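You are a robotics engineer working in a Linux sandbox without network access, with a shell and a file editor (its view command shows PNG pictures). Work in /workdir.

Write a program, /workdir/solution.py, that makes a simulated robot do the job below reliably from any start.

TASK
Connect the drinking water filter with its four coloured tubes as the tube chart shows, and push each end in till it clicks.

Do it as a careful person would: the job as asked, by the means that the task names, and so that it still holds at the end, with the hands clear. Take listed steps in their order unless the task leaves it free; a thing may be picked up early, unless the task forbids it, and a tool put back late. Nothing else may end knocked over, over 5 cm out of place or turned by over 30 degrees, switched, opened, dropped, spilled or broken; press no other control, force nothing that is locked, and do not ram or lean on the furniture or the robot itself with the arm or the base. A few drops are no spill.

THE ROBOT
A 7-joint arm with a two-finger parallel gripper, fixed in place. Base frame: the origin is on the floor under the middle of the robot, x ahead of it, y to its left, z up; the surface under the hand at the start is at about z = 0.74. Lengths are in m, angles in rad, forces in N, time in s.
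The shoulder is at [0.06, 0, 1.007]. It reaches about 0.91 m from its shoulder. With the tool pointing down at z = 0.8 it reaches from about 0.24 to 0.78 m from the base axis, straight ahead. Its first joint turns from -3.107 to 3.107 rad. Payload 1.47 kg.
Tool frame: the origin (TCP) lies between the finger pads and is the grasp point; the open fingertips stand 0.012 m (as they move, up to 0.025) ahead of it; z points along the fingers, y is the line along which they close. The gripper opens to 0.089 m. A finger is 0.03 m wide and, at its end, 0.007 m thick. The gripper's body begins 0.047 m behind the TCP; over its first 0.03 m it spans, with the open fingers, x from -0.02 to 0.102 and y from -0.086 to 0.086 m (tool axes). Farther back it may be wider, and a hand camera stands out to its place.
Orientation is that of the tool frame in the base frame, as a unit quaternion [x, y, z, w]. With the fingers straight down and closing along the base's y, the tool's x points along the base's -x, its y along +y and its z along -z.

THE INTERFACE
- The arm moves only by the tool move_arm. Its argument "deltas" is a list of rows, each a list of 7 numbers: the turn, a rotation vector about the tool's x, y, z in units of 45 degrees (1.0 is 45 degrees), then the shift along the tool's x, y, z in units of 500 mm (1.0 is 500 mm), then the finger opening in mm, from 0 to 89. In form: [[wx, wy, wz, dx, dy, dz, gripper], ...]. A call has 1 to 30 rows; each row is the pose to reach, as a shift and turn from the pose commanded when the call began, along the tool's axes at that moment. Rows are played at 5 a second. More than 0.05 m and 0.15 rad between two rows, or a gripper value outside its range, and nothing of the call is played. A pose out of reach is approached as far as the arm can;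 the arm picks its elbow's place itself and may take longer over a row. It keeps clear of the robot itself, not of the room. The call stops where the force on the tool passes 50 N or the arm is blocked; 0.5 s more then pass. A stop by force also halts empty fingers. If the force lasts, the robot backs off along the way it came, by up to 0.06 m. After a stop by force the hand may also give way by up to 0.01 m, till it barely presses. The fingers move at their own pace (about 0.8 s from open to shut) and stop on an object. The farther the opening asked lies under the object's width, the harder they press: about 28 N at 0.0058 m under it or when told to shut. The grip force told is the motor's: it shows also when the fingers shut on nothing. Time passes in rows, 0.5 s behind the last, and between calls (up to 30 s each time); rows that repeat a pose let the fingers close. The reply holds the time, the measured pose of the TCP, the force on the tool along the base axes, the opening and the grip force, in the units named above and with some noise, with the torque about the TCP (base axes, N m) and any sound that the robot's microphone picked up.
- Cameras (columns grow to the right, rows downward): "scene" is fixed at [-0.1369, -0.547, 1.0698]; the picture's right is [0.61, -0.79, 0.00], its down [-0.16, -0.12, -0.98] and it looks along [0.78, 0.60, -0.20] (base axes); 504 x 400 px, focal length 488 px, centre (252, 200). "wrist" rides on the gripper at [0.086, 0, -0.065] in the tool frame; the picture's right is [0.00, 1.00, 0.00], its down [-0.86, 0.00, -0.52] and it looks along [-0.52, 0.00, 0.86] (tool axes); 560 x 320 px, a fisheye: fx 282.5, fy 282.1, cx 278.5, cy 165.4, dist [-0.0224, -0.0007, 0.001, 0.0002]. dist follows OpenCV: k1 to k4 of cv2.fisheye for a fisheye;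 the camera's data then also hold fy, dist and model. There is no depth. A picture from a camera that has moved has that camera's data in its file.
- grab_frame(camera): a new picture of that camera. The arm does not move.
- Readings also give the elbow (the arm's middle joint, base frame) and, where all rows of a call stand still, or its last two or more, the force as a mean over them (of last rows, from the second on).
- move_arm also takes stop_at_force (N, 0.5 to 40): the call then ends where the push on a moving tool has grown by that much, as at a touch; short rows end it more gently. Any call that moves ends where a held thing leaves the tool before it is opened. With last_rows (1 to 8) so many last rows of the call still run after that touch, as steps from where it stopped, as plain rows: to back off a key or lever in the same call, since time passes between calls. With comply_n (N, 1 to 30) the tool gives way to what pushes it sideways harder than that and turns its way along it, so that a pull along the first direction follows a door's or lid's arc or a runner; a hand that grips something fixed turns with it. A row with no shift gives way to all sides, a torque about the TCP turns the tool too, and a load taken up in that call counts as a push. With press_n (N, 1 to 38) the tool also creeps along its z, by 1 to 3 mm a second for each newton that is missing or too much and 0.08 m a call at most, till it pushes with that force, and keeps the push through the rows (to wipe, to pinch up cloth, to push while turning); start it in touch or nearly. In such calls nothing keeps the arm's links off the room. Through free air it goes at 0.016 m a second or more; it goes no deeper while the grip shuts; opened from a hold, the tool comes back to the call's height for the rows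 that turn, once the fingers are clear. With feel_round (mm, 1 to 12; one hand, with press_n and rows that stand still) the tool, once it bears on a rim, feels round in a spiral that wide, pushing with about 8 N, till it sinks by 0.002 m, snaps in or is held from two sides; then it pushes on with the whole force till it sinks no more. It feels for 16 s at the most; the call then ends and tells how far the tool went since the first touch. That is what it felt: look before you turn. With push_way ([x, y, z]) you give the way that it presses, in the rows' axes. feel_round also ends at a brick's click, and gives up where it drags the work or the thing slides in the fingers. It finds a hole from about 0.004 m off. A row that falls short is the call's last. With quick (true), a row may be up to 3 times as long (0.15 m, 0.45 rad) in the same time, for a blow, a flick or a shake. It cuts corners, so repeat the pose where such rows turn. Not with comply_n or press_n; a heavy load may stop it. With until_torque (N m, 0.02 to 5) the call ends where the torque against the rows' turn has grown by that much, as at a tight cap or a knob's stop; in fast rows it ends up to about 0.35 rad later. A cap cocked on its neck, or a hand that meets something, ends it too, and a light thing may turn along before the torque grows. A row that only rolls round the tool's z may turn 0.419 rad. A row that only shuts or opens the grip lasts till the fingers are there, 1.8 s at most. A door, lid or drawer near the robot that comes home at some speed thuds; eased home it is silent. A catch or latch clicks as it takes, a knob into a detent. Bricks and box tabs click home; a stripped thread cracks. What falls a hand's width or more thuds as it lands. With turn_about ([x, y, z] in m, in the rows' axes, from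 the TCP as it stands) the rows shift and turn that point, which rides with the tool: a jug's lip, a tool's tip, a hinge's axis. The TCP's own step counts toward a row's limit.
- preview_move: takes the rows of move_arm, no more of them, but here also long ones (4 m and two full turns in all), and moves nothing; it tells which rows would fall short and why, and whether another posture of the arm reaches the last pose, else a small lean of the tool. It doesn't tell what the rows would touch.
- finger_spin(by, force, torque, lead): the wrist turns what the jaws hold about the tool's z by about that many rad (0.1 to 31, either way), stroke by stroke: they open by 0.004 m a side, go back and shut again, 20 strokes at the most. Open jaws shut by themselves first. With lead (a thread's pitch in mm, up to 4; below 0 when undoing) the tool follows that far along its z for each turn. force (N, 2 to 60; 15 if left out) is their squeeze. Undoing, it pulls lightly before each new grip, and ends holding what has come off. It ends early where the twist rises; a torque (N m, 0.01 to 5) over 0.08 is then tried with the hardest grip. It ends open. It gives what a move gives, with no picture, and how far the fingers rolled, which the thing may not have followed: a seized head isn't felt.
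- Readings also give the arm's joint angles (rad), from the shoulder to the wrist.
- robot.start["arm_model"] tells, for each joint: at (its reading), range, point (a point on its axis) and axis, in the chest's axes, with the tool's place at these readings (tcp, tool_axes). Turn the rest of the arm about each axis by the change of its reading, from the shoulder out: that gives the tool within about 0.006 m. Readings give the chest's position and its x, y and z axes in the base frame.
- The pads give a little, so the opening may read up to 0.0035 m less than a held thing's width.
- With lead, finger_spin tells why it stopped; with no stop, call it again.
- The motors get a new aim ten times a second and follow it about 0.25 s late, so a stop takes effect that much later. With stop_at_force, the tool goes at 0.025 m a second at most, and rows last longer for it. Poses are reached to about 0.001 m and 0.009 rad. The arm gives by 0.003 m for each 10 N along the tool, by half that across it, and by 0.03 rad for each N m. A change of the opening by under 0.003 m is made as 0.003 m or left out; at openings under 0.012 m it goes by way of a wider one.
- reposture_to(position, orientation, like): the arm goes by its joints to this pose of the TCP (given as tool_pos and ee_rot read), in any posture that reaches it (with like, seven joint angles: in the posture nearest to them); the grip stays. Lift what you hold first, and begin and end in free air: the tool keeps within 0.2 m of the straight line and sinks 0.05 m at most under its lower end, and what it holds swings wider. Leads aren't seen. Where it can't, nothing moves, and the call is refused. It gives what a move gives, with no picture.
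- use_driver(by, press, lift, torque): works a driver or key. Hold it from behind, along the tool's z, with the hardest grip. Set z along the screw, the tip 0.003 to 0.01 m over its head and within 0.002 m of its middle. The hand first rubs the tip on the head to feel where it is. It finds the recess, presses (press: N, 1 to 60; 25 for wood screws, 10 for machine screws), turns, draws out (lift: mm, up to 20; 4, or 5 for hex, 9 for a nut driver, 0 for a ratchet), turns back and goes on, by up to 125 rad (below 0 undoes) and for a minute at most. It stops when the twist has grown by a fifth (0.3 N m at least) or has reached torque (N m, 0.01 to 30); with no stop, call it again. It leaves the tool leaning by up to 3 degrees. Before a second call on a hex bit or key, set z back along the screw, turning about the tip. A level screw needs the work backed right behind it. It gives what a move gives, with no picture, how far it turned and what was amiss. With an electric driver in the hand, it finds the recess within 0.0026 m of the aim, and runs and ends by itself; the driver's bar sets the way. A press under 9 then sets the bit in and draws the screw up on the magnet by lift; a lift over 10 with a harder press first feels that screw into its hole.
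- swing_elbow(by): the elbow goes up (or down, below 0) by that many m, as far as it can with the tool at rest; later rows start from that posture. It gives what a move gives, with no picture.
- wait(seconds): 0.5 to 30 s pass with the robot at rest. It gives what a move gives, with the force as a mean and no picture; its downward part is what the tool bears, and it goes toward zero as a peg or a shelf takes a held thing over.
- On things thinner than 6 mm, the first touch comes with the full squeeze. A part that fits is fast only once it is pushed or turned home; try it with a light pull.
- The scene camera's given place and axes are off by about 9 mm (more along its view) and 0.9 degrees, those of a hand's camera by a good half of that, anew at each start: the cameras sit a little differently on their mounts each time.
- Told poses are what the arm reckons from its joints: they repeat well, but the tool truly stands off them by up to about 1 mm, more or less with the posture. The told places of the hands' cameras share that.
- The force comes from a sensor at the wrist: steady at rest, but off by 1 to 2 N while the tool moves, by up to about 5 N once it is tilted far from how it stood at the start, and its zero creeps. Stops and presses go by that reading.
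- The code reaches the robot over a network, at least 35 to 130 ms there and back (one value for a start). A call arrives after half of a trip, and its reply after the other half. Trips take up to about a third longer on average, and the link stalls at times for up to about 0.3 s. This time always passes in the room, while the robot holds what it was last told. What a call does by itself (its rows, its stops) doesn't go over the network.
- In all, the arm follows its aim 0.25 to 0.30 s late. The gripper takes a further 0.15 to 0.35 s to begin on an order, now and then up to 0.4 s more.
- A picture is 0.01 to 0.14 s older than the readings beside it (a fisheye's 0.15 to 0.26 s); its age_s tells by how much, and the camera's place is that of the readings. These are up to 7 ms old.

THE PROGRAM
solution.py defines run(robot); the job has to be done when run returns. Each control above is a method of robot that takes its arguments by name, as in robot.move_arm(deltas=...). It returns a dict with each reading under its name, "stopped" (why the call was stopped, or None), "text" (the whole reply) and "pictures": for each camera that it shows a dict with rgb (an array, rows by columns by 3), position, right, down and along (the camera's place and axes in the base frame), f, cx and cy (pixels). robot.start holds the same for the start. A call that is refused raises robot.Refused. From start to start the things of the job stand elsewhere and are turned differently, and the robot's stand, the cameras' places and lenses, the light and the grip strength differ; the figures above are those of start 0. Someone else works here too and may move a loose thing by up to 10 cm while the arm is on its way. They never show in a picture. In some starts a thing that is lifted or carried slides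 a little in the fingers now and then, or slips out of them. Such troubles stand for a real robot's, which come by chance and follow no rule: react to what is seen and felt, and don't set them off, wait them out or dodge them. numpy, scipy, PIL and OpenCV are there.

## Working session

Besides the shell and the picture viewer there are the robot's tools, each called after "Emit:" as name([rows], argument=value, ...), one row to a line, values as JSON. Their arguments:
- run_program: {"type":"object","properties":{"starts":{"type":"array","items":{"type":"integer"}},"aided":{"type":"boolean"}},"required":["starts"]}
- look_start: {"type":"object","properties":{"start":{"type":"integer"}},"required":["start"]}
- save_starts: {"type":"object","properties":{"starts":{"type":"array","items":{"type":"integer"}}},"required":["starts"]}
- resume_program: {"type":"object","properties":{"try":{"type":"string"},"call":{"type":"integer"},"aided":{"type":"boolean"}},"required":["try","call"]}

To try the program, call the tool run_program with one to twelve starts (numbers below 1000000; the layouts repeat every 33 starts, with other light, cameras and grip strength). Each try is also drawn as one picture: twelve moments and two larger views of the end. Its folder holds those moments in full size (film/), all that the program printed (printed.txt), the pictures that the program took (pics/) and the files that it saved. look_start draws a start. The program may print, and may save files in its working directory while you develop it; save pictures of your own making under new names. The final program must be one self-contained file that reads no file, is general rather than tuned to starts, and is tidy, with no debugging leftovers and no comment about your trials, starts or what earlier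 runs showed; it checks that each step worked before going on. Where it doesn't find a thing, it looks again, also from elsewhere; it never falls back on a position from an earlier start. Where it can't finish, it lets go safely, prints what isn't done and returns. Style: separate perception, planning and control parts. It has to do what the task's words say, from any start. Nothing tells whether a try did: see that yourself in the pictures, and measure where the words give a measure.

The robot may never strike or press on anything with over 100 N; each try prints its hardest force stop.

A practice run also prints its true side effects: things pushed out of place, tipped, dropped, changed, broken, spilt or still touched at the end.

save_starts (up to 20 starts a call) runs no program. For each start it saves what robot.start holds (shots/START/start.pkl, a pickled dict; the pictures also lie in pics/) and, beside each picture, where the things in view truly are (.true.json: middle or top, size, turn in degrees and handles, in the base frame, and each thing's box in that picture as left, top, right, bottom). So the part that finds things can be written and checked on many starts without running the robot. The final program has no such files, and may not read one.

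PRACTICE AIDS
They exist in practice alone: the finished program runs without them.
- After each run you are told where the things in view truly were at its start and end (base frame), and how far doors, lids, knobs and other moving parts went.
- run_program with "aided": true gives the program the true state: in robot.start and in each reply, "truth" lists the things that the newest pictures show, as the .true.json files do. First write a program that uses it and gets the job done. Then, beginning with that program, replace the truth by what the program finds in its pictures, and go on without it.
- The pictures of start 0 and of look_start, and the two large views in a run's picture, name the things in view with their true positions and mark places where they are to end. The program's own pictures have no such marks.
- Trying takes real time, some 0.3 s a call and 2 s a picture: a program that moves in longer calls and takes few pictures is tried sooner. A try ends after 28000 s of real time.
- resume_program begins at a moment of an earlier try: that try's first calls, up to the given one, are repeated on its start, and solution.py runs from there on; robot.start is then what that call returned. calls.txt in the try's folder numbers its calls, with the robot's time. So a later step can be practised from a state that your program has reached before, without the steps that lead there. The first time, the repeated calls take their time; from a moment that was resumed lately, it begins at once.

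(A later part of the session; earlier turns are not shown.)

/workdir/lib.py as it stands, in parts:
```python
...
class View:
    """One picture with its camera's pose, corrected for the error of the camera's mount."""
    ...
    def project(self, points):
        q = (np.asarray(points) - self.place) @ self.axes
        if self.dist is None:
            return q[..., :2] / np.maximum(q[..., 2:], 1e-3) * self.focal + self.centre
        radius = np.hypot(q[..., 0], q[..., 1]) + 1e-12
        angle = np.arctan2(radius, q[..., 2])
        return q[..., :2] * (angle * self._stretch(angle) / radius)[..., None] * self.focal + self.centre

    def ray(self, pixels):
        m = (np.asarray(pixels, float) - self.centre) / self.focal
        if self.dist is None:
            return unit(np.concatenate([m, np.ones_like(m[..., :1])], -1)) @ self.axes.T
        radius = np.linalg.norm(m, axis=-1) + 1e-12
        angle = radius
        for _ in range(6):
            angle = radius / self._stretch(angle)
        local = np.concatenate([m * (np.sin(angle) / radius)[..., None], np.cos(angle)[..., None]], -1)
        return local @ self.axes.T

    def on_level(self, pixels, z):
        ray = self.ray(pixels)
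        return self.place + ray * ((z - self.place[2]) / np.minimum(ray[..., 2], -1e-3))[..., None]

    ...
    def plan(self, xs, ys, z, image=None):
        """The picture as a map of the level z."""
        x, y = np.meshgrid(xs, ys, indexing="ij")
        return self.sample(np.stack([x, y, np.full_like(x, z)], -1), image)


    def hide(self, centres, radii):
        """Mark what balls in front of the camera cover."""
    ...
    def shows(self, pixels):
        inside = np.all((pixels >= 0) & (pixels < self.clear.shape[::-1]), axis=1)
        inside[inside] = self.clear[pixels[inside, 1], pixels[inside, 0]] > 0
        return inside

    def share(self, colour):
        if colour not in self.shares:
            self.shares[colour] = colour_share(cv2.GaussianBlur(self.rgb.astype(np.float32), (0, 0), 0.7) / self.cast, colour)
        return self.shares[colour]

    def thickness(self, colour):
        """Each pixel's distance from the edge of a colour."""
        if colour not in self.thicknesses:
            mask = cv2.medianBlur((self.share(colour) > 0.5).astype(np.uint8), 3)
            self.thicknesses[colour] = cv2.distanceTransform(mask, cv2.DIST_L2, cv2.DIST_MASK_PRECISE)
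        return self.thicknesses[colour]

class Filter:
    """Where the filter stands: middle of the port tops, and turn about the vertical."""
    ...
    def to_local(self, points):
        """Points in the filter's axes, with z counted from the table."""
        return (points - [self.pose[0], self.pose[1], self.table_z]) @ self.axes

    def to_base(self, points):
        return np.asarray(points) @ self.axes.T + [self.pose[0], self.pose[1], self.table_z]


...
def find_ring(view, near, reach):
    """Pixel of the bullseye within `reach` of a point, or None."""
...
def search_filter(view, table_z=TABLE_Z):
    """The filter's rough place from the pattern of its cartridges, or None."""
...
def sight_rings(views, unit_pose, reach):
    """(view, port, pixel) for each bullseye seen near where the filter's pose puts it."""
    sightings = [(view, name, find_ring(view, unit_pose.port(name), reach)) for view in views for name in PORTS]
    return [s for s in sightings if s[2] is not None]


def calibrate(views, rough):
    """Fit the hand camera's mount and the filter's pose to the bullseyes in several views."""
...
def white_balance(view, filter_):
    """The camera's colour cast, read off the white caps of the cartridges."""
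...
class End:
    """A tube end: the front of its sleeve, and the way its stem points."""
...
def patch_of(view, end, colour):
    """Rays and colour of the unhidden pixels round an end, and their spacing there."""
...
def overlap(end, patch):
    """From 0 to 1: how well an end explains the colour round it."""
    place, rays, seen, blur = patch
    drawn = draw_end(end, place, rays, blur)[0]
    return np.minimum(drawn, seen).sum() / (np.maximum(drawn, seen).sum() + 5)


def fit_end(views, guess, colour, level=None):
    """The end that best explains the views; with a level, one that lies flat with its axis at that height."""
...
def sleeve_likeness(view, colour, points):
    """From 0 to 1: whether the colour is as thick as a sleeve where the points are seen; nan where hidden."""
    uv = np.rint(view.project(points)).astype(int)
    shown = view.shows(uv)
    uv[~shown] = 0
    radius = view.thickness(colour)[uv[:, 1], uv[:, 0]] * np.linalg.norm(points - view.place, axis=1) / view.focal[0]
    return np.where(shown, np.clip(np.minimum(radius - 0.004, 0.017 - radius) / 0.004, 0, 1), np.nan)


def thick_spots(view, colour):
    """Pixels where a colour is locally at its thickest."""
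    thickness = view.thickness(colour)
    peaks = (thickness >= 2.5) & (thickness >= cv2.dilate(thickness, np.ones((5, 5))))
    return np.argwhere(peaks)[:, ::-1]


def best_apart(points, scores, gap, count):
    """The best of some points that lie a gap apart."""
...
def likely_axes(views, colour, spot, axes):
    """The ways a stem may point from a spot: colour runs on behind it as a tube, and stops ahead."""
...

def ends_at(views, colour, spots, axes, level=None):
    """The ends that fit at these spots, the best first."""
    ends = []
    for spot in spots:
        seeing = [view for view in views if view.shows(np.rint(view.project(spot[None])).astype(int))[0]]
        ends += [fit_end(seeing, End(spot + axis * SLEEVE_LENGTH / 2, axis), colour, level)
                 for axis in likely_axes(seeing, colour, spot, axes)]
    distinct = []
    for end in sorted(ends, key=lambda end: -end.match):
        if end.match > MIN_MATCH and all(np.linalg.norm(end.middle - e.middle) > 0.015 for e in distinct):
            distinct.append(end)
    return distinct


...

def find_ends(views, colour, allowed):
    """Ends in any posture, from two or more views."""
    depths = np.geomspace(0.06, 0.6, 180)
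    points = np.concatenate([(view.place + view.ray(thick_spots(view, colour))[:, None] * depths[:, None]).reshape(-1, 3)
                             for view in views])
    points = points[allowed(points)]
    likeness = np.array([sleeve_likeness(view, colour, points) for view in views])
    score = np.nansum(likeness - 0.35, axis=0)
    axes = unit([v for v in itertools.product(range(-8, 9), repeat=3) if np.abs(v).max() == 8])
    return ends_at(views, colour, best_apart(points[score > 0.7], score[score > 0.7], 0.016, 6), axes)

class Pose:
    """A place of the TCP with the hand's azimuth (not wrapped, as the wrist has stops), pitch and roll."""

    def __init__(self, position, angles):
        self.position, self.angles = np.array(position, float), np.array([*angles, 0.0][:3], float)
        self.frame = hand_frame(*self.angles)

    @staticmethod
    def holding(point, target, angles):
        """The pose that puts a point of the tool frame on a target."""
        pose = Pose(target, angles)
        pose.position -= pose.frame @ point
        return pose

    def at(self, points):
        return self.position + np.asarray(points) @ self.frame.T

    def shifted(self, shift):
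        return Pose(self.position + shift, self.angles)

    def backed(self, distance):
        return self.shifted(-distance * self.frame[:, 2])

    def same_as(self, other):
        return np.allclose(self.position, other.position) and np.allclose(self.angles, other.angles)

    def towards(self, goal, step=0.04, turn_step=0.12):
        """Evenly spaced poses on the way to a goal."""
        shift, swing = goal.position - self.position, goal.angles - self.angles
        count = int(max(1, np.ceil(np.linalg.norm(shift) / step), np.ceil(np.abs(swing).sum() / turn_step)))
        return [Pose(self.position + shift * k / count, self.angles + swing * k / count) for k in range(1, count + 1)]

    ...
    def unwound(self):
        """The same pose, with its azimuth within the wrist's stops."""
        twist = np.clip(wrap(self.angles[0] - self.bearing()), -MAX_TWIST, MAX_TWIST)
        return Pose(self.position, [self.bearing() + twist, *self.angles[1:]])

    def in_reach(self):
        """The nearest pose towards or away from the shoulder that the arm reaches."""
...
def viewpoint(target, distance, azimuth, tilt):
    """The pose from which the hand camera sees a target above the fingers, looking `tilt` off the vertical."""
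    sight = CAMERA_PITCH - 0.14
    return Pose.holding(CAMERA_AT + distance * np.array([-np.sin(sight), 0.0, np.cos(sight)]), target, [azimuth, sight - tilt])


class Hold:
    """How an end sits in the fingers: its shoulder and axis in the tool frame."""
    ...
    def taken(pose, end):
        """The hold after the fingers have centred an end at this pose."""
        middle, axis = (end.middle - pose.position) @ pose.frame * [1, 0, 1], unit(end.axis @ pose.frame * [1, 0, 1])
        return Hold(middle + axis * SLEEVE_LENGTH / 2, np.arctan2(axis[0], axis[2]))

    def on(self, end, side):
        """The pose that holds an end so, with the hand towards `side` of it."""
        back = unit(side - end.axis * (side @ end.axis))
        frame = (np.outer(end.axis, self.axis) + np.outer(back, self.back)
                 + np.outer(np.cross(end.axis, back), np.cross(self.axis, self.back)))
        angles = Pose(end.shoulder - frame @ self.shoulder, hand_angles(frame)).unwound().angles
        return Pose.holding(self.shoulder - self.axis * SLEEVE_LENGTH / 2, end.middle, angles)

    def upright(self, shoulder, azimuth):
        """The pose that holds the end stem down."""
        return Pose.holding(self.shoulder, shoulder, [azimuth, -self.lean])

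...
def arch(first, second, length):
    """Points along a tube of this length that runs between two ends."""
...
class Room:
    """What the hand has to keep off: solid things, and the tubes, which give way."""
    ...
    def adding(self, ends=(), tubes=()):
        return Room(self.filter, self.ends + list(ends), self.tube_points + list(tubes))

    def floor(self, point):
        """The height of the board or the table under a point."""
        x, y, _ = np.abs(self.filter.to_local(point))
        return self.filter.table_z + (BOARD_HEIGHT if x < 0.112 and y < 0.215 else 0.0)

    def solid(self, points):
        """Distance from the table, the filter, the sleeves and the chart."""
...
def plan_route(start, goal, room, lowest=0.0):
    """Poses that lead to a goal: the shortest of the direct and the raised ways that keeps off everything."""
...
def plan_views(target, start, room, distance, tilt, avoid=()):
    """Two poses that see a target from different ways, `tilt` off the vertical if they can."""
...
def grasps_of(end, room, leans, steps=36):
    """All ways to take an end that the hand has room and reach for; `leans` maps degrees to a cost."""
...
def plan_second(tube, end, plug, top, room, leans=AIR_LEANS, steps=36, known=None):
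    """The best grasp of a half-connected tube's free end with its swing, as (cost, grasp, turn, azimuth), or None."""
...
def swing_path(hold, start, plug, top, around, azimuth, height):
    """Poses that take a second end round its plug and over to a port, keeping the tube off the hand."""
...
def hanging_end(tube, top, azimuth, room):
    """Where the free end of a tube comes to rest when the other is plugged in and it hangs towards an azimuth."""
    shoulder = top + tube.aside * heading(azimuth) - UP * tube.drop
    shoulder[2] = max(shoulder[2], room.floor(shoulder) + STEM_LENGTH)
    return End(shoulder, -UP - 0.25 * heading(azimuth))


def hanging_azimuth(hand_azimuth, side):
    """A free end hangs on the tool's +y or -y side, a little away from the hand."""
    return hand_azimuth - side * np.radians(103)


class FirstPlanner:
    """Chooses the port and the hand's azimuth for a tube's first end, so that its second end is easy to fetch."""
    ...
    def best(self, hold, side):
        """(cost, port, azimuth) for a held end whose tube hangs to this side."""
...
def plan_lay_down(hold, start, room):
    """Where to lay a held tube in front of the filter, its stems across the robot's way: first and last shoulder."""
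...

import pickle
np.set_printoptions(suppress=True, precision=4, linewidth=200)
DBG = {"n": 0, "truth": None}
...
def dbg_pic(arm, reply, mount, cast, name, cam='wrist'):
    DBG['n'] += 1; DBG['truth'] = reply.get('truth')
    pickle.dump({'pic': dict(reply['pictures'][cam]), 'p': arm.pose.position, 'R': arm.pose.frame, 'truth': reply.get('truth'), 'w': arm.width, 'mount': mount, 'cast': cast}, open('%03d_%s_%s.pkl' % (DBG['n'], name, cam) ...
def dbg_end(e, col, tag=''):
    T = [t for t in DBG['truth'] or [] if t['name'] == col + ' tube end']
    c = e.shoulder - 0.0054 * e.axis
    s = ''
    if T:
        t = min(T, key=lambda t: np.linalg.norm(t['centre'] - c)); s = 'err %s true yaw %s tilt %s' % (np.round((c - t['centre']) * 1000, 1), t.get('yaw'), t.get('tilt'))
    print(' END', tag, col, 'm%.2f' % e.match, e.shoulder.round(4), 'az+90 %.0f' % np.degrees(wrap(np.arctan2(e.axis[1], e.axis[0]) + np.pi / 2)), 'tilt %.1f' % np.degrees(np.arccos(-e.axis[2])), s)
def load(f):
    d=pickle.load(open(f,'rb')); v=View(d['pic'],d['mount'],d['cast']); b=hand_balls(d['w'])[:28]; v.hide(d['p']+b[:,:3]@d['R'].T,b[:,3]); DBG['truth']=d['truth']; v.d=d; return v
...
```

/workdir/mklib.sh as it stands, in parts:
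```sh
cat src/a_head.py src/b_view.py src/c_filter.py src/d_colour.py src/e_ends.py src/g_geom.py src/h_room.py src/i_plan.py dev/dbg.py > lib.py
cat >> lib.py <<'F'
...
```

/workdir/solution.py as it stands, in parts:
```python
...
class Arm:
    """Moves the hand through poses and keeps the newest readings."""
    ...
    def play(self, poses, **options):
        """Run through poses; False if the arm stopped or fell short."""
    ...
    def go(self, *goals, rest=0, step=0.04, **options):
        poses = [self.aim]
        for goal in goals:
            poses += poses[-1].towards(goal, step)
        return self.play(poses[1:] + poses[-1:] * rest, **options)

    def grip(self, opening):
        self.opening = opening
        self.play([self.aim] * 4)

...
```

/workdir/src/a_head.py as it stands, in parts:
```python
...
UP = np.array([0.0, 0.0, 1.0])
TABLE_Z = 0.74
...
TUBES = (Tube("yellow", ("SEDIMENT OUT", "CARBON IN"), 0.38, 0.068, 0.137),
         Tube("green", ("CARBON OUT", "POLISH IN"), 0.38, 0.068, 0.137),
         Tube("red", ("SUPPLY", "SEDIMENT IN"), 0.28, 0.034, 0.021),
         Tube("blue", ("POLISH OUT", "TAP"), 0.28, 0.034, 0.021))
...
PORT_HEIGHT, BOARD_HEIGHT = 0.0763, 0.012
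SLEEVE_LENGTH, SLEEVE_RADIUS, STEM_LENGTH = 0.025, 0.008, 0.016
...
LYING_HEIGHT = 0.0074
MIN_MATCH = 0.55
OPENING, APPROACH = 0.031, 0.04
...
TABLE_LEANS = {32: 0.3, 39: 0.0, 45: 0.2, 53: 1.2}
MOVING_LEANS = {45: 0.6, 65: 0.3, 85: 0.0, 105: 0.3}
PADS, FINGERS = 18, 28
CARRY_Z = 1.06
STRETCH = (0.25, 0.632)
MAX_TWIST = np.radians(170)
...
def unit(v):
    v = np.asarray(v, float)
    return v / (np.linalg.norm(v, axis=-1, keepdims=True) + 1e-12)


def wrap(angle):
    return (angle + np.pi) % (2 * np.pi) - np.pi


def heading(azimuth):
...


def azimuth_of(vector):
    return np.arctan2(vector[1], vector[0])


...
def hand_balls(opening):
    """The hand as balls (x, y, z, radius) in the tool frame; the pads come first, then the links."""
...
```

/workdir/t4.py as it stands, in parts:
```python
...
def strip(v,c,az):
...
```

View /workdir/viz/a.png

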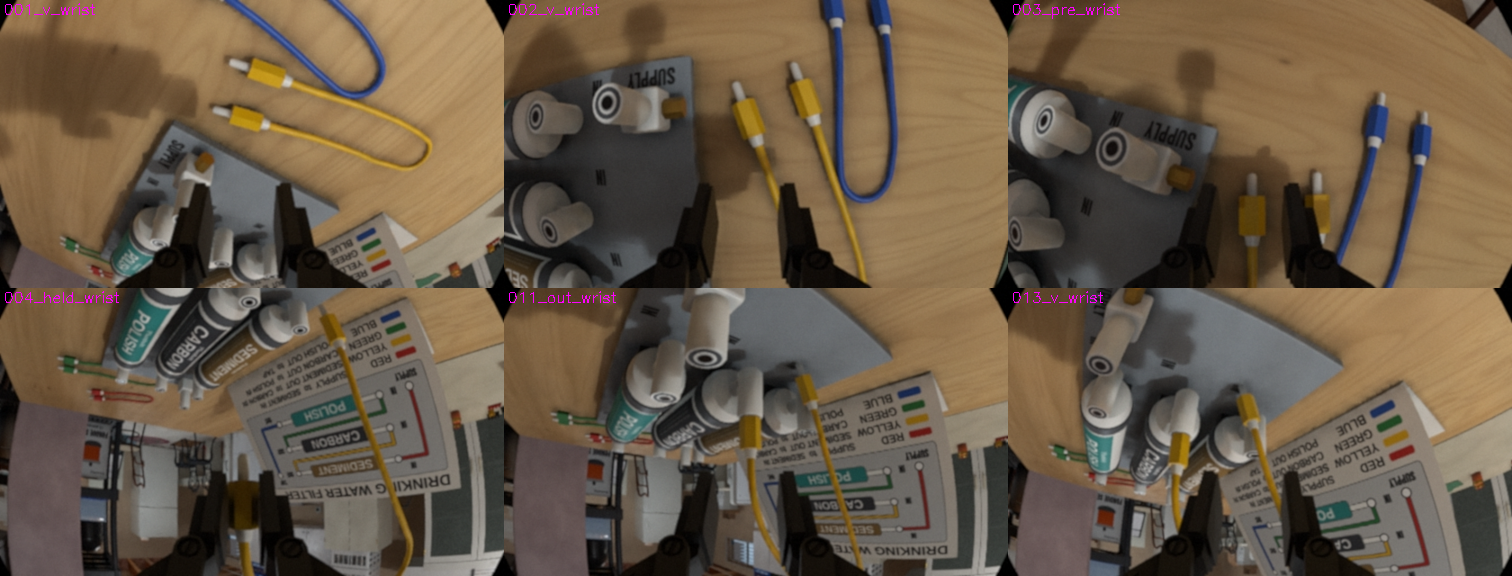

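```bash
cd /workdir && grep -ho "el [0-9.]* .*" runs/0*/printed.txt | cut -c9- | sort | uniq -c | sort -rn | cut -c1-330 | head -30; sed -n 1,200p runs/010_start4/printed.txt | cut -c1-175 | sed -n '8,60p'
```

```text
     21  []
     16 1 []
     12 9 []
      8 stopped in row 7: the force on the tool changed by as much as was asked; the commanded pose now lies on the row's line, as far along as the tool got
      7 stops so far: 1, the hardest at 72 N
      3 8 []
      3 2 []
      2 stopped in row 8: the force on the tool changed by as much as was asked; the commanded pose now lies on the row's line, as far along as the tool got
      2 heard: snap
      1 the tool went since the first touch: [0.0006, -0.0033, -0.005] stopped in row 3: it sank and bears again, or is held from two sides; the commanded pose is now the measured one
      1 the tool went since the first touch: [-0.0085, -0.0011, -0.0123] stops so far: 1, the hardest at 72 N stopped in row 3: the force on the tool passed its limit at 72 N (the readings are from after the stop); the commanded pose is now the measured one
      1 the tool went since the first touch: [-0.0036, 0.0044, -0.0089] stopped in row 3: it sank and bears again, or is held from two sides; the commanded pose is now the measured one
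      1 stopped in row 6: the force on the tool changed by as much as was asked; the commanded pose now lies on the row's line, as far along as the tool got
      1 out of reach, approached as far as the arm can: row 6 (row 6: the arm is stretched; short by 0.011 m and 0.0 rad)
      1 out of reach, approached as far as the arm can: row 16 (row 16: the arm is stretched; short by 0.004 m and 0.052 rad)
      1 ]
      1 []
      1 9 ['mean force: [0.13, -0.77, -0.29]']
      1 9 ['mean force: [0.04, -0.23, -0.18]']
      1 2 ['mean force: [-0.87, 0.42, 0.2]']
      1 1 ['mean force: [0.09, -1.1, 0.37]']
      1 1 ['mean force: [-2.91, -0.38, 5.54]']
      1 1 ['mean force: [-0.99, 0.2, 0.24]']
      1 1 ['mean force: [-0.65, 0.4, -0.15]']
      1 1 ['mean force: [-0.47, -2.75, 5.93]']
      1 1 ['mean force: [-0.28, 0.23, 0.22]']
      1 1 ['mean force: [-0.15, 0.59, 0.11]']
      1 1 ['heard: snap']
      1  ['mean force: [0.53, -1.47, 5.93]']
      1  ['mean force: [0.07, 0.03, 0.17]']
 END 3 yellow m0.83 [0.4657 0.2536 0.7489] az+90 -72 tilt 91.1 err [-0.2  0.3  1.8] true yaw -71.0 tilt 90
 END pre yellow m0.79 [0.4658 0.2536 0.7473] az+90 -72 tilt 90.0 err [-0.1  0.3  0.3] true yaw -71.0 tilt 90
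   t=20.4 [0.4878 0.2604 0.7694] [199  45   0] err [-0.1  0.1  0.3] F [0.1, -0.8, 0.4] T [0.1, -0.04, -0.09] w 0.0325 q [ 0.1  1.2  0.7  1.  -0.4  1.9 -2.7] el 1.08
   t=22.4 [0.4878 0.2605 0.7695] [199  45   0] err [-0.1  0.2  0.4] F [0.0, -0.9, 0.6] T [0.12, -0.06, -0.1] w 0.0167 q [ 0.1  1.2  0.7  1.  -0.4  1.9 -2.7] el 1.08
[0.0005 0.     0.0319] 44.75910740977675
   t=24.6 [0.4861 0.2603 0.9836] [199  45   0] err [ -1.8  -0.  -85.5] F [0.0, -0.6, -0.2] T [0.06, -0.01, -0.06] w 0.0167 q [ 0.3  1.1  0.6  0.4 -0.3  2.4 -2.7] el 1.10 out o
   t=30.6 [0.5003 0.1771 1.009 ] [130 -45   0] err [ 0.1 -0.3 -0.1] F [-0.8, 0.0, 0.1] T [0.05, -0.01, 0.04] w 0.0167 q [-0.4 -0.1  1.1  2.1 -0.8  1.2 -1.2] el 1.30
 TRUE [([0.586, 0.186, 0.854], -153.0, 15), ([0.515, 0.161, 0.991], -140.0, 1)]
[0.5145 0.1601 0.9914]
   t=32.1 [0.5308 0.147  0.8789] [130 -45   0] err [ 0.6 -0.4 -0.2] F [-1.0, 0.2, 0.0] T [0.04, -0.05, 0.05] w 0.0167 q [-0.3  0.3  1.   2.2 -1.2  1.2 -0.9] el 1.28
   t=33.9 [0.5269 0.1502 0.8579] [130 -45   0] err [-0.  -1.  -0.2] F [-1.0, 0.0, 0.1] T [0.05, -0.05, 0.06] w 0.0167 q [-0.3  0.4  0.9  2.2 -1.3  1.2 -0.8] el 1.27
   t=35.2 [0.5274 0.1512 0.858 ] [130 -45   0] err [ 0.4 -1.1 -0.4] F [-0.7, 0.0, 0.2] T [0.06, -0.01, 0.04] w 0.0167 q [-0.3  0.4  0.9  2.2 -1.3  1.2 -0.8] el 1.27
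   t=37.3 [0.5276 0.1514 0.8543] [130 -45   0] err [ 0.6 -0.9  7.9] F [-0.9, 0.2, 0.8] T [0.02, -0.06, 0.04] w 0.0167 q [-0.3  0.4  0.9  2.2 -1.3  1.2 -0.8] el 1.27 stopped in
   t=39.2 [0.5272 0.1521 0.8543] [130 -45   0] err [-0.4  0.7 12. ] F [-1.2, 0.2, 0.9] T [0.06, -0.02, 0.05] w 0.0167 q [-0.2  0.4  0.9  2.2 -1.3  1.2 -0.8] el 1.27 stopped in
 probe off [-3.2139  3.8302  0.    ] sunk 0.0 tip vs port [-2.8224  4.47   -0.5677]
   t=40.4 [0.5275 0.1514 0.8544] [130 -45   0] err [ 0.3 -0.7  0.1] F [-0.9, 0.2, 0.6] T [0.04, -0.06, 0.06] w 0.0167 q [-0.3  0.4  0.9  2.2 -1.3  1.2 -0.8] el 1.27
 TRUE [([0.605, 0.151, 0.774], -148.0, 14), ([0.542, 0.135, 0.837], -140.0, 1)]
   t=42.1 [0.5335 0.1439 0.8573] [130 -44   0] err [ 0.8 -0.4 -0.8] F [-0.8, 0.1, 0.1] T [0.04, -0.03, 0.04] w 0.0167 q [-0.3  0.4  0.9  2.2 -1.3  1.2 -0.8] el 1.27
   t=43.3 [0.5325 0.1433 0.8584] [130 -44   0] err [ 0.5 -1.5 -0.6] F [-1.0, 0.1, 0.2] T [0.04, -0.05, 0.05] w 0.0167 q [-0.3  0.4  0.9  2.2 -1.3  1.1 -0.8] el 1.27
   t=45.5 [0.5327 0.1433 0.8546] [130 -44   0] err [ 0.7 -1.5  7.6] F [-0.7, -0.1, 1.1] T [0.04, -0.05, 0.06] w 0.0167 q [-0.3  0.4  0.9  2.2 -1.3  1.2 -0.8] el 1.27 stopped i
   t=47.4 [0.5323 0.1436 0.8545] [130 -45   0] err [-0.4  0.3 11.9] F [-1.1, 0.2, 1.1] T [0.06, -0.01, 0.04] w 0.0167 q [-0.3  0.4  0.9  2.2 -1.3  1.2 -0.8] el 1.27 stopped in
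 probe off [ 2.5712 -3.0642 -0.    ] sunk 0.1 tip vs port [ 2.0577 -3.8381 -0.6477]
   t=48.6 [0.5324 0.1434 0.8547] [130 -44   0] err [ 0.1 -0.2  0.2] F [-0.8, -0.3, 0.9] T [0.0, -0.05, 0.03] w 0.0167 q [-0.3  0.4  0.9  2.2 -1.3  1.1 -0.8] el 1.27
 TRUE [([0.605, 0.15, 0.774], -147.0, 15), ([0.546, 0.127, 0.837], -140.0, 2)]
   t=50.1 [0.5282 0.1453 0.8575] [130 -44   0] err [ 0.3 -0.2 -0.6] F [-0.9, 0.1, 0.1] T [0.04, -0.04, 0.05] w 0.0167 q [-0.3  0.4  0.9  2.2 -1.3  1.1 -0.8] el 1.27
   t=51.3 [0.5282 0.1454 0.8583] [130 -44   0] err [ 0.7 -0.2 -0.5] F [-0.9, 0.5, 0.1] T [0.0, -0.04, 0.02] w 0.0167 q [-0.3  0.4  0.9  2.2 -1.3  1.1 -0.8] el 1.27
   t=53.3 [0.5277 0.1457 0.8545] [130 -44   0] err [0.2 0.1 7.7] F [-0.9, 0.0, 0.9] T [0.05, -0.05, 0.06] w 0.0167 q [-0.3  0.4  0.9  2.2 -1.3  1.1 -0.8] el 1.27 stopped in ro
   t=55.3 [0.5274 0.1465 0.8545] [130 -45   0] err [-0.3  0.8 12. ] F [-1.4, 0.3, 1.1] T [0.03, -0.04, 0.05] w 0.0167 q [-0.3  0.4  0.9  2.2 -1.3  1.2 -0.8] el 1.27 stopped in
 probe off [-2.2981 -1.9284  0.    ] sunk 0.0 tip vs port [-2.9373 -0.9808 -0.6743]
   t=56.5 [0.5282 0.1456 0.8547] [130 -44   0] err [ 0.8 -0.9  0.2] F [-0.8, -0.1, 0.7] T [0.03, -0.05, 0.05] w 0.0167 q [-0.3  0.4  0.9  2.2 -1.3  1.1 -0.8] el 1.27
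 TRUE [([0.605, 0.15, 0.774], -147.0, 14), ([0.542, 0.129, 0.837], -140.0, 2)]
   t=58.0 [0.5285 0.1484 0.8578] [130 -44   0] err [ 0.3 -1.3 -0.3] F [-1.0, 0.0, 0.1] T [0.04, -0.05, 0.05] w 0.0167 q [-0.3  0.4  0.9  2.2 -1.3  1.1 -0.8] el 1.27
   t=59.2 [0.5288 0.1495 0.8577] [130 -44   0] err [ 0.8 -1.5 -0.8] F [-0.9, -0.1, 0.0] T [0.05, -0.05, 0.06] w 0.0167 q [-0.3  0.4  0.9  2.2 -1.3  1.1 -0.8] el 1.27
   t=61.3 [0.5281 0.1505 0.8547] [130 -44   0] err [ 0.1 -0.5  8.2] F [-1.0, 0.2, 1.0] T [0.03, -0.05, 0.04] w 0.0167 q [-0.3  0.4  0.9  2.2 -1.3  1.1 -0.8] el 1.27 stopped in
   t=63.3 [0.5275 0.1511 0.8543] [130 -45   0] err [-0.6  0.6 11.6] F [-1.4, 0.1, 1.2] T [0.02, -0.04, 0.04] w 0.0167 q [-0.2  0.4  0.9  2.2 -1.3  1.2 -0.8] el 1.27 stopped in
 probe off [-1.9284  2.2981  0.    ] sunk 0.4 tip vs port [-2.5509  3.7184 -0.7709]
   t=64.5 [0.5284 0.1503 0.8546] [130 -44   0] err [ 0.9 -0.8  0.3] F [-1.0, 0.1, 0.8] T [0.03, -0.05, 0.04] w 0.0167 q [-0.2  0.4  0.9  2.2 -1.3  1.2 -0.8] el 1.27
 TRUE [([0.604, 0.15, 0.774], -147.0, 15), ([0.542, 0.134, 0.837], -140.0, 1)]
   t=66.0 [0.5338 0.1433 0.8575] [130 -44   0] err [ 0.7 -0.6 -0.6] F [-1.0, 0.1, 0.2] T [0.05, -0.04, 0.05] w 0.0167 q [-0.3  0.4  0.9  2.2 -1.3  1.1 -0.8] el 1.27
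   t=67.2 [0.5333 0.1441 0.8584] [130 -44   0] err [ 1.  -0.5 -0.4] F [-1.0, 0.1, 0.0] T [0.03, -0.06, 0.05] w 0.0167 q [-0.3  0.4  0.9  2.2 -1.3  1.1 -0.8] el 1.27
   t=69.1 [0.5332 0.1439 0.8545] [130 -44   0] err [ 0.9 -0.7  7.7] F [-1.2, 0.0, 0.9] T [0.05, -0.06, 0.07] w 0.0167 q [-0.3  0.4  0.9  2.2 -1.3  1.1 -0.8] el 1.27 stopped in
   t=71.1 [0.5328 0.1443 0.8545] [130 -44   0] err [-0.4  0.4 12. ] F [-1.6, 0.0, 1.1] T [0.01, -0.06, 0.04] w 0.0167 q [-0.3  0.4  0.9  2.2 -1.3  1.1 -0.8] el 1.27 stopped in
 probe off [ 2.8925 -3.4472 -0.    ] sunk 0.0 tip vs port [ 2.5825 -2.88   -0.8208]
   t=78.0 [0.5293 0.1489 0.8454] [129 -45  -1] err [-3.5  4.6 -9.1] F [-0.3, 0.1, 0.9] T [0.04, -0.06, 0.07] w 0.0173 q [-0.2  0.4  0.9  2.2 -1.3  1.2 -0.8] el 1.26 the tool w
[-0.6191  1.3531 -9.4648]
   t=79.4 [0.5294 0.149  0.8452] [129 -46   0] err [0.1 0.1 3.8] F [-3.6, -0.9, 9.2] T [-0.08, -0.05, 0.01] w 0.0173 q [-0.2  0.4  0.9  2.2 -1.3  1.2 -0.8] el 1.26
 push [-0.487   1.2933  6.4767]
   t=80.9 [0.5298 0.1486 0.8435] [129 -46   0] err [ 0.9 -0.2  6.1] F [-5.1, -1.9, 14.0] T [-0.22, -0.09, -0.08] w 0.0173 q [-0.2  0.4  0.9  2.2 -1.3  1.2 -0.8] el 1.26
 push [-0.0796  0.7446  4.8957]
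   t=82.3 [0.5298 0.1486 0.8433] [129 -47  -1] err [ 1.4 -0.   9.9] F [-5.7, -3.1, 20.5] T [-0.36, -0.17, -0.07] w 0.0173 q [-0.2  0.4  0.9  2.2 -1.3  1.2 -0.8] el 1.26
 push [0.0971 0.6556 4.8801]
   t=83.7 [0.5304 0.1477 0.8373] [129 -46  -1] err [ 2.6 -0.6  7.9] F [-3.5, -3.5, 16.7] T [-0.28, -0.22, -0.02] w 0.0173 q [-0.2  0.4  0.8  2.2 -1.3  1.2 -0.7] el 1.26 heard:
 push [ 0.7249 -0.1778 -1.1537]
```

```bash
cd /workdir && python3 - <<'E'
import re
# ---- perception additions
p='src/c_filter.py'; s=open(p).read()
s+='''

def refit_filter(views, guess, reaches):
    """The filter's pose from the bullseyes seen near a guess, with how many of them agree."""
    pose, agreeing = guess, 0
    for reach in reaches:
        sightings = sight_rings(views, pose, reach)
        if not sightings:
            return guess, 0
        seen = np.array([view.on_level(pixel, guess.pose[2]) for view, _, pixel in sightings])

        def misfit(x):
            trial = Filter(guess.pose + [x[0], x[1], 0.0, x[2] / 0.15])
            return np.append((seen - [trial.port(name) for _, name, _ in sightings])[:, :2], x * [0.01, 0.01, 0.1])

        x = least_squares(misfit, np.zeros(3), loss="cauchy", f_scale=reach / 4, x_scale=0.001).x
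        pose = Filter(guess.pose + [x[0], x[1], 0.0, x[2] / 0.15])
        agreeing = int(np.sum(np.linalg.norm(misfit(x)[:-3].reshape(-1, 2), axis=1) < 0.002))
    return pose, agreeing
'''
open(p,'w').write(s)

p='src/e_ends.py'; s=open(p).read()
a=s.index('def ends_at(')
s=s[:a]+'''def find_ends(views, colour, allowed):
    """The ends of a colour that two or more views show, the best first."""
    depths = np.geomspace(0.06, 0.6, 180)
    points = np.concatenate([(view.place + view.ray(thick_spots(view, colour))[:, None] * depths[:, None]).reshape(-1, 3)
                             for view in views])
    axes = unit([v for v in itertools.product(range(-8, 9), repeat=3) if np.abs(v).max() == 8])
    ends = []
    for spot in sleeve_spots(views, colour, points[allowed(points)], 0.7, 0.016):
        seeing = [view for view in views if view.shows(view.pixels(spot[None]))[0]]
        ends += [fit_end(seeing, End(spot + axis * SLEEVE_LENGTH / 2, axis), colour)
                 for axis in likely_axes(seeing, colour, spot, axes)]
    distinct = []
    for end in sorted(ends, key=lambda end: -end.match):
        if end.match > MIN_MATCH and all(np.linalg.norm(end.middle - e.middle) > 0.015 for e in distinct):
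            distinct.append(end)
    return distinct


def sleeve_spots(views, colour, points, least, gap):
    """Those of some points where the views agree best on a sleeve."""
    score = np.nansum([sleeve_likeness(view, colour, points) - 0.35 for view in views], axis=0)
    return best_apart(points[score > least], score[score > least], gap, 5)


def likely_places(views, colour, level, allowed):
    """Places on a level that are worth a closer look for ends."""
    points = np.concatenate([view.on_level(thick_spots(view, colour), level) for view in views])
    points = points[allowed(points)]
    spots = np.array(sleeve_spots(views, colour, points, 0.15, 0.016)).reshape(-1, 3)
    places = []
    while len(spots):
        pair = np.flatnonzero(np.linalg.norm(spots - spots[0], axis=1) < 0.08)
        places.append(spots[pair[:2]].mean(0))
        spots = np.delete(spots, pair, axis=0)
    return places


def lying_tube(views, colour, level, allowed):
    """Points on a level that have a colour in at least two views."""
    points = np.concatenate([view.on_level(np.argwhere(view.thickness(colour) > 0)[::3, ::-1], level) for view in views])
    points = np.unique(np.round(points[allowed(points)] / 0.003), axis=0) * 0.003
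    votes = sum(np.nan_to_num(view.values(view.share(colour), points)) > 0.5 for view in views)
    return points[votes >= 2]


def colour_near(view, colour, spot, radius):
    """The area of a colour that a view shows round a spot."""
    rays = view.ray(np.argwhere(view.thickness(colour) > 0)[:, ::-1])
    distance = np.linalg.norm(spot - view.place)
    return np.sum(np.linalg.norm(rays * distance + view.place - spot, axis=1) < radius) * (distance / view.focal[0]) ** 2


def plug_height(view, colour, top):
    """How far a sleeve stands over a port's top, or None where none is seen."""
    heights = np.arange(-0.003, STEM_LENGTH, 0.0005)
    patch = patch_of(view, End(top + UP * 0.003, -UP), colour)
    matches = [overlap(End(top + UP * height, -UP), patch) for height in heights]
    print("  plug", colour, round(max(matches), 2), round(heights[np.argmax(matches)] * 1000, 1))  #DBG
    return heights[np.argmax(matches)] if max(matches) > 0.45 else None
'''
s=s.replace('''    uv = np.rint(view.project(points)).astype(int)
    shown = view.shows(uv)
    uv[~shown] = 0
    radius = view.thickness(colour)[uv[:, 1], uv[:, 0]] * np.linalg.norm(points - view.place, axis=1) / view.focal[0]
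    return np.where(shown, np.clip(np.minimum(radius - 0.004, 0.017 - radius) / 0.004, 0, 1), np.nan)
''','''    radius = view.values(view.thickness(colour), points) * np.linalg.norm(points - view.place, axis=1) / view.focal[0]
    return np.clip(np.minimum(radius - 0.004, 0.017 - radius) / 0.004, 0, 1)
''')
open(p,'w').write(s)

p='src/b_view.py'; s=open(p).read()
s=s.replace('''    def ray(self, pixels):''','''    def pixels(self, points):
        return np.rint(self.project(points)).astype(int)

    def ray(self, pixels):''')
s=s.replace('''    def share(self, colour):''','''    def values(self, image, points):
        """An image's values where points are seen; nan where they are hidden."""
        uv = self.pixels(points)
        shown = self.shows(uv)
        uv[~shown] = 0
        return np.where(shown, image[uv[:, 1], uv[:, 0]], np.nan)

    def share(self, colour):''')
s=s.replace('''-1), image)


    def hide''','''-1), image)

    def hide''')
open(p,'w').write(s)

p='src/h_room.py'; s=open(p).read()
s+='''

class Scene:
    """What is known of the filter and the tubes."""

    def __init__(self, filter_):
        self.filter, self.plugged = filter_, set()
        self.places = {tube: [] for tube in TUBES}
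        self.lying = {tube: np.zeros((0, 3)) for tube in TUBES}

    def plugs(self, tube):
        return [End(self.filter.port(port), -UP) for port in tube.ports if port in self.plugged]

    def room(self, without=None):
        tubes = [arch(*self.plugs(tube), tube.length) if len(self.plugs(tube)) == 2 else self.lying[tube]
                 for tube in TUBES if tube is not without]
        return Room(self.filter, [plug for tube in TUBES for plug in self.plugs(tube)], tubes)

    def free(self, points):
        """Whether a loose end or tube can be at these points."""
        x, y, z = points.T
        inside = (x > 0.15) & (x < 0.95) & (np.abs(y) < 0.6) & (z > self.filter.table_z) & (z < 1.0)
        inside[inside] = self.room().solid(points[inside]) > 0.002
        return inside

    def note(self, views):
        """Keep what some views show of the tubes that lie on the table."""
        for tube in TUBES:
            if not self.plugs(tube):
                old, level = self.lying[tube], self.filter.table_z + 0.005
                unseen = np.isnan([view.values(view.clear, old) for view in views]).sum(0) > len(views) - 2
                self.lying[tube] = np.concatenate([old[unseen], lying_tube(views, tube.colour, level, self.free)])
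                self.places[tube] = likely_places(views, tube.colour, level + 0.003, self.free)[:2] if not self.places[tube] else self.places[tube]
'''
open(p,'w').write(s)
E
cat >> src/i_plan.py <<'E'


def plan_first(ends, lying, room, planner):
    """The best grasp for plugging a loose tube in, as (cost, grasp, side the tube will hang on), or None."""
    plans, known = [], {}
    for end in ends:
        others = [other for other in ends if other is not end]
        rest = others[0].middle if others else lying.mean(0) if len(lying) else end.middle
        for grasp in grasps_of(end, room.adding(others), TABLE_LEANS)[:40]:
            side = 1 if (rest - end.middle) @ grasp.pose.frame[:, 1] >= 0 else -1
            key = (side, *grasp.hold.shoulder)
            if key not in known:
                known[key] = planner.best(grasp.hold, side)[0]
            plans.append((grasp.cost + known[key] + 5 * (1 - end.match), grasp, side))
    return min(plans, key=lambda plan: plan[0], default=None)


def plan_move(ends, room):
    """The best grasp for just moving a tube, or None."""
    grasps = [grasp for end in ends
              for grasp in grasps_of(end, room.adding([other for other in ends if other is not end]), MOVING_LEANS)[:1]]
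    return min(grasps, key=lambda grasp: grasp.cost + 5 * (1 - grasp.end.match), default=None)


def lift_path(hold, start, over, pitch):
    """Poses that raise a held end over a point, level the hand and bring it to a pitch."""
    first = start.shifted(UP * 0.025).in_reach()
    last = Pose.holding(hold.shoulder, over, [start.angles[0], pitch]).unwound()
    return [pose.in_reach() for pose in start.towards(first) + first.towards(last)]


def carry_path(hold, start, goal, filter_):
    """Poses that take a hanging tube from one place to another, round the front of the filter."""
    begin, end = (filter_.to_local(hold.end(pose).shoulder) for pose in (start, goal))
    corners = [begin, [end[0], end[1], begin[2]]]
    if begin[1] * end[1] < 0:
        corners[1:1] = [[min(x, -0.16), y, begin[2]] for x, y in ((begin[0], 0.12 * np.sign(begin[1])), (end[0], 0.12 * np.sign(end[1])))]
    corners = filter_.to_base(corners)
    progress = np.cumsum([0, *np.linalg.norm(np.diff(corners, axis=0), axis=1)]) + 1e-6
    poses = [Pose.holding(hold.shoulder, corner, start.angles + (goal.angles - start.angles) * part)
             for corner, part in zip(corners, progress / progress[-1])]
    return [pose.in_reach() for a, b in zip([start] + poses, poses + [goal]) for pose in a.towards(b)]
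E
cat > src/l_job.py <<'E'


class Trouble(Exception):
    """A step did not work out."""


class Eyes:
    """Takes pictures with the hand camera."""

    def __init__(self, arm):
        self.arm, self.mount, self.cast = arm, np.zeros(6), np.ones(3)

    def look(self):
        reply = self.arm.robot.grab_frame(camera="wrist")
        dbg_pic(self.arm, reply, self.mount, self.cast, sys._getframe(1 + (sys._getframe(1).f_code.co_name == "look_from")).f_code.co_name.strip("<>"))  #DBG
        view = View(reply["pictures"]["wrist"], self.mount, self.cast)
        fingers = hand_balls(self.arm.width)[:FINGERS]
        view.hide(self.arm.pose.at(fingers[:, :3]), fingers[:, 3])
        return view

    def look_from(self, pose, room=None):
        self.arm.play((plan_route(self.arm.aim, pose, room) if room else self.arm.aim.towards(pose)) + [pose] * 2)
        return self.look()

    def find_filter(self, table_z=TABLE_Z):
        """A view that shows the filter, and its rough pose."""
        for x, y in ((0.6, 0.03), (0.55, 0.2), (0.55, -0.15), (0.45, 0.0)):
            azimuth = np.clip(self.arm.aim.angles[0], -2.45, 2.45)
            azimuth = azimuth if abs(azimuth) > 1.6 else np.copysign(2.45, azimuth)
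            view = self.look_from(viewpoint([x, y, table_z + PORT_HEIGHT], 0.34, azimuth, 0.26).in_reach())
            rough = search_filter(view, table_z)
            if rough:
                yield view, rough

    def survey(self):
        """Calibrate the camera on the filter; gives the filter's pose and the views taken."""
        for overview, rough in self.find_filter():
            way, views = np.sign(self.arm.aim.angles[0]), [overview]
            for y, distance, azimuth, tilt in SURVEY:
                target = rough.to_base([0.0, way * y, PORT_HEIGHT])
                views.append(self.look_from(viewpoint(target, distance, way * np.radians(azimuth), np.radians(tilt)).in_reach()))
            fitted = calibrate(views, rough)
            if fitted:
                self.mount, filter_ = fitted
                self.cast = white_balance(views[3], filter_)
                for view in views:
                    view.cast = self.cast
                return filter_, views
        raise Trouble("the filter was not found")


class Job:
    """Connects the tubes one after the other."""

    def __init__(self, robot):
        self.arm = Arm(robot)
        self.eyes = Eyes(self.arm)
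        self.scene = self.hold = None

    def run(self):
        self.arm.opening = OPENING
        filter_, views = self.eyes.survey()
        self.scene = Scene(filter_)
        self.scene.note(views)
        for tube in TUBES:
            self.connect(tube)
        self.park()

    def connect(self, tube):
        for _ in range(5):
            try:
                if not self.scene.plugs(tube):
                    self.plug_first(tube)
                if len(self.scene.plugs(tube)) == 1:
                    self.plug_second(tube)
                if len(self.scene.plugs(tube)) == 2:
                    return
            except Trouble as trouble:
                print(f"{tube.colour} tube: {trouble}")
                self.let_go()

    def let_go(self):
        self.arm.grip(OPENING)
        self.hold = None
        self.arm.go(self.arm.aim.backed(0.08).in_reach(), stop_at_force=4)

    def park(self):
        self.arm.play(plan_route(self.arm.aim, Pose([0.35, 0.0, 1.1], [self.arm.aim.angles[0], 0.0]).unwound(), self.scene.room()))

    def locate(self, tube, places, room, tilt):
        """A tube's loose ends, with the views that show them; looks at the likely places first."""
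        places, sights = list(places), []
        for place in itertools.islice(itertools.chain(iter(lambda: places.pop(0) if places else None, None) if False else places, SCAN), 12):
            poses = plan_views(np.asarray(place), self.arm.aim, room, 0.19, tilt, sights)
            views = [self.eyes.look_from(pose, room) for pose in poses]
            if not views:
                continue
            self.scene.note(views)
            ends = find_ends(views, tube.colour, self.scene.free)[:2 - len(self.scene.plugs(tube))]
            for end in ends: dbg_end(end, tube.colour, "found")  #DBG
            if ends:
                return ends, views
        raise Trouble("no loose end was found")

    def take(self, tube, grasp, views, room):
        """Grip an end, after a last look at it from close by."""
        self.arm.opening = OPENING
        view = self.eyes.look_from(grasp.pose.shifted(grasp.approach * APPROACH), room)
        end, level = grasp.end, room.floor(grasp.end.middle) + LYING_HEIGHT
        flat = abs(end.axis[2]) < 0.1 and abs(end.middle[2] - level) < 0.0025
        end = fit_end([view], end, tube.colour, level) if flat else fit_end(views + [view], end, tube.colour)
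        dbg_end(end, tube.colour, "take flat" if flat else "take")  #DBG
        if overlap(end, patch_of(view, end, tube.colour)) < 0.5 or np.linalg.norm(end.middle - grasp.end.middle) > 0.008:
            raise Trouble("the end is not where it was")
        pose = grasp.hold.on(end, grasp.side)
        pose = Pose(pose.position, [self.arm.aim.angles[0] + wrap(pose.angles[0] - self.arm.aim.angles[0]), *pose.angles[1:]])
        if not self.arm.go(pose.shifted(grasp.approach * 0.02), pose, rest=1, step=0.01, stop_at_force=6):
            raise Trouble("something is in the fingers' way")
        hold = Hold.taken(self.arm.pose, end)
        self.arm.grip(0.0)
        self.hold = hold
        self.check_hold()

    def check_hold(self):
        if not 0.0135 < self.arm.width < 0.0195:
            raise Trouble("the fingers hold no sleeve")

    def carry(self, poses, **options):
        done = self.arm.play(poses, **options)
        self.check_hold()
        if not done:
            raise Trouble("the tube is caught")

    def lift(self, tube, pitch):
        end = self.hold.end(self.arm.pose)
        over = end.middle - 0.06 * end.axis
        over[2] = CARRY_Z
        self.scene.lying[tube] = np.zeros((0, 3))
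        self.carry(lift_path(self.hold, self.arm.aim, over, pitch), stop_at_force=5)

    def move_tube(self, tube, ends, views, room):
        """Lay a tube down in front of the filter, where it is easy to take."""
        grasp = plan_move(ends, room)
        if grasp is None:
            raise Trouble("no end can be reached")
        self.take(tube, grasp, views, room)
        self.lift(tube, 0.0)
        self.lay_down(tube)

    def lay_down(self, tube):
        hold, room = self.hold, self.scene.room()
        first, last = plan_lay_down(hold, self.arm.aim, room)
        angles = [azimuth_of(last - first), np.pi / 2 - hold.lean]
        above = Pose.holding(hold.shoulder, first + UP * 0.25, [angles[0], 0.0])
        self.carry(carry_path(hold, self.arm.aim, above, self.scene.filter))
        low, down = (Pose.holding(hold.shoulder, last + UP * height, angles) for height in (0.02, 0.0015))
        self.carry([pose.in_reach() for pose in above.towards(low, 0.025)])
        self.arm.go(down, step=0.005, stop_at_force=4)
        self.arm.grip(OPENING)
        self.hold = None
        self.arm.go(self.arm.aim.shifted(UP * 0.06))
        self.scene.places[tube] = [last - 0.02 * heading(angles[0])]

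    def plug_first(self, tube):
        for moved in (False, True):
            ends, views = self.locate(tube, self.scene.places[tube], self.scene.room(), 0.35)
            self.scene.places[tube] = [np.mean([end.middle for end in ends], axis=0)]
            room = self.scene.room(without=tube)
            planner = FirstPlanner(tube, room)
            plan = plan_first(ends, self.scene.lying[tube], room, planner)
            print(" plan", plan and (round(plan[0], 1), round(plan[1].cost, 1), np.degrees(plan[1].hold.lean), np.degrees(plan[1].pose.angles).round(), plan[2]))  #DBG
            if plan and (plan[0] < 9 or moved):
                break
            self.move_tube(tube, ends, views, room)
        else:
            raise Trouble("no end can be taken")
        _, grasp, side = plan
        self.take(tube, grasp, views, room)
        self.lift(tube, HOVER_PITCH)
        for _ in range(2):
            _, port, azimuth = planner.best(self.hold, side)
            print(" first", port, round(np.degrees(azimuth)), side)  #DBG
            hover = Pose.holding(self.hold.shoulder, self.scene.filter.port(port) + UP * 0.12, [azimuth, HOVER_PITCH])
            self.carry(carry_path(self.hold, self.arm.aim, hover, self.scene.filter) + [hover] * 3)
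            view = self.eyes.look()
            dbg_end(self.hold.end(self.arm.pose), tube.colour, "held")  #DBG
            shoulder = self.hold.end(self.arm.pose).shoulder
            areas = {s: colour_near(view, tube.colour, hanging_end(tube, shoulder, hanging_azimuth(azimuth, s), room).middle, 0.03) for s in (1, -1)}
            print(" areas", {s: round(a * 1e6) for s, a in areas.items()})  #DBG
            break
        top = self.aim_at(port, view)
        self.insert(tube, port, top, azimuth)
        self.scene.places[tube] = [hanging_end(tube, top, hanging_azimuth(azimuth, side), room).middle]

    def plug_second(self, tube):
        (plug,), (port,) = self.scene.plugs(tube), set(tube.ports) - self.scene.plugged
        guess = End(self.scene.places[tube][0], -UP)
        room = self.scene.room(without=tube)
        (end,), views = self.locate(tube, self.scene.places[tube] * 3, room.adding([guess], [arch(plug, guess, tube.length)]), 0.9)
        self.scene.places[tube] = [end.middle]
        plan = plan_second(tube, end, plug, self.scene.filter.port(port), room)
        if plan is None:
            raise Trouble("the free end cannot be reached")
        _, grasp, around, azimuth = plan
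        print(" second", port, round(plan[0], 1), round(grasp.cost, 1), np.degrees(grasp.hold.lean), np.degrees(grasp.pose.angles).round(), round(np.degrees(around)), round(np.degrees(azimuth)))  #DBG
        self.take(tube, grasp, views, room.adding([end], [arch(plug, end, tube.length)]))
        path = swing_path(self.hold, self.arm.aim, plug, self.scene.filter.port(port), around, azimuth, 0.07)
        hover = Pose.holding(self.hold.shoulder, self.scene.filter.port(port) + UP * 0.07, [azimuth, HOVER_PITCH])
        poses = [self.arm.aim, self.arm.aim.shifted(UP * 0.02)] + path[:-1] + [hover]
        self.carry([pose for a, b in zip(poses, poses[1:]) for pose in a.towards(b)] + [hover] * 3, stop_at_force=5)
        view = self.eyes.look()
        dbg_end(self.hold.end(self.arm.pose), tube.colour, "held")  #DBG
        self.insert(tube, port, self.aim_at(port, view), azimuth)

    def aim_at(self, port, view):
        """The top of a port, from a view close over it."""
        fitted, rings = refit_filter([view], self.scene.filter, (0.008, 0.003))
        pixel = find_ring(view, fitted.port(port), 0.003)
        print(" aim", rings, ((fitted.pose - self.scene.filter.pose) * 1000).round(1), pixel is not None and ((view.on_level(pixel, fitted.pose[2]) - self.scene.filter.port(port)) * 1000).round(1))  #DBG
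        if pixel is None and rings < 2:
            raise Trouble("the port is not where it was")
        if rings >= 3:
            self.scene.filter = fitted
        return fitted.port(port) if pixel is None else view.on_level(pixel, fitted.pose[2])

    def height_over(self, top):
        print("   h", ((self.hold.end(self.arm.pose).shoulder - top) * 1000).round(1))  #DBG
        return self.hold.end(self.arm.pose).shoulder[2] - top[2]

    def find_hole(self, top, azimuth):
        """Set the stem into a port's hole."""
        for offset in (0.0, -0.005, 0.005):
            above = self.hold.upright(top + offset * heading(azimuth) + UP * (STEM_LENGTH + 0.007), azimuth)
            self.carry(self.arm.aim.towards(above, 0.02) + [above])
            if self.arm.go(above.shifted(-UP * 0.024), step=0.002, stop_at_force=3):
                continue
            self.check_hold()
            if self.height_over(top) > 0.013:
                self.arm.play([self.arm.aim] * 3, press_n=13, feel_round=6, push_way=[float(x) for x in -self.arm.aim.frame[2]])
            if self.height_over(top) <= 0.013:
                return
            self.arm.go(self.arm.aim.shifted(UP * 0.008))
        raise Trouble("the port's hole was not found")

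    def push_home(self, top):
        """Push till the click; False if none came."""
        for _ in range(9):
            self.arm.go(self.arm.aim.shifted(self.arm.force * [1, 1, 0] * 0.0001 - UP * 0.005), step=0.0025, rest=1)
            clicked = "heard" in self.arm.reply["text"]
            if clicked and self.height_over(top) < 0.003 or self.arm.force[2] > 38:
                break
        self.arm.go(self.arm.pose)
        return clicked

    def insert(self, tube, port, top, azimuth):
        self.find_hole(top, azimuth)
        clicked = self.push_home(top)
        self.arm.grip(OPENING)
        self.hold = None
        self.scene.plugged.add(port)
        self.arm.go(self.arm.aim.backed(0.11).in_reach(), rest=1, stop_at_force=4)
        height = plug_height(self.eyes.look(), tube.colour, top)
        print(" PLUGGED", tube.colour, port, clicked, height)  #DBG
        dbg_end(End(top, -UP), tube.colour, "plug")  #DBG


def run(robot):
    Job(robot).run()
E
python3 - <<'E'
p='/workdir/src/l_job.py'; s=open(p).read()
s=s.replace("itertools.islice(itertools.chain(iter(lambda: places.pop(0) if places else None, None) if False else places, SCAN), 12)","places + [(x, y, self.scene.filter.table_z) for x, y in SCAN]")
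open(p,'w').write(s)
p='/workdir/src/a_head.py'; s=open(p).read()
s=s.replace("CARRY_Z = 1.06\n","CARRY_Z, HOVER_PITCH = 1.05, -0.38\n# Views for calibrating the hand camera: place along the filter, distance, azimuth and tilt in degrees.\nSURVEY = ((0.14, 0.2, 140, 35), (0.14, 0.17, 60, 5), (0.0, 0.21, 0, 5), (-0.14, 0.17, -60, 5), (-0.14, 0.2, -140, 35))\nSCAN = ((0.5, 0.35), (0.35, 0.15), (0.35, -0.15), (0.5, -0.35))\n")
open(p,'w').write(s)
p='/workdir/dev/dbg.py'; s=open(p).read()
s=s.replace("import pickle","import pickle, sys")
open(p,'w').write(s)
E
cat > build.sh <<'E'
#!/bin/sh
# build.sh [extra.py] : development build
cat src/[a-k]_*.py dev/dbg.py src/l_job.py $1 > solution.py
E
sh build.sh; sh mklib.sh; python3 -c "import solution"
cat > t14.py <<'E'
from lib import *
import glob,time
D=[pickle.load(open(f,'rb')) for f in sorted(glob.glob('runs/008_start4/00[1-6]_v*'))]
V=[View(d['pic']) for d in D]
mount,F=calibrate(V,search_filter(V[0])); cast=white_balance(V[3],F)
def mk(d):
    v=View(d['pic'],mount,cast); b=hand_balls(d['w'])[:28]; v.hide(d['p']+b[:,:3]@d['R'].T,b[:,3]); return v
V=[mk(d) for d in D]
s=Scene(F); t=time.time(); s.note(V); print(time.time()-t)
im=np.zeros((500,650,3),np.uint8)
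for tube in TUBES:
    print(tube.colour,s.places[tube],len(s.lying[tube]))
    for p in s.lying[tube]: cv2.circle(im,(int((0.65-p[1])*500),int((1-p[0])*500)),1,{'red':(0,0,255),'green':(0,255,0),'blue':(255,100,0),'yellow':(0,255,255)}[tube.colour],-1)
cv2.imwrite('viz/a.png',im)
print(refit_filter(V[1:2],F,(0.008,0.003))[1])
E
python3 t14.py
```

```text
search 0.45 [0.555 0.005 0.816 0.052]
cal 23 0.19 0.33 [ 4.2 -0.2 -9.5 -0.1 -0.5  5.8] [0.5482 0.0055 0.8162 0.0315]
0.2602825164794922
yellow [array([0.4733, 0.2778, 0.7479])] 474
green [array([ 0.3661, -0.2467,  0.7479])] 341
red [array([ 0.4532, -0.3901,  0.7479])] 189
blue [array([0.3834, 0.3505, 0.7479])] 140
4
```

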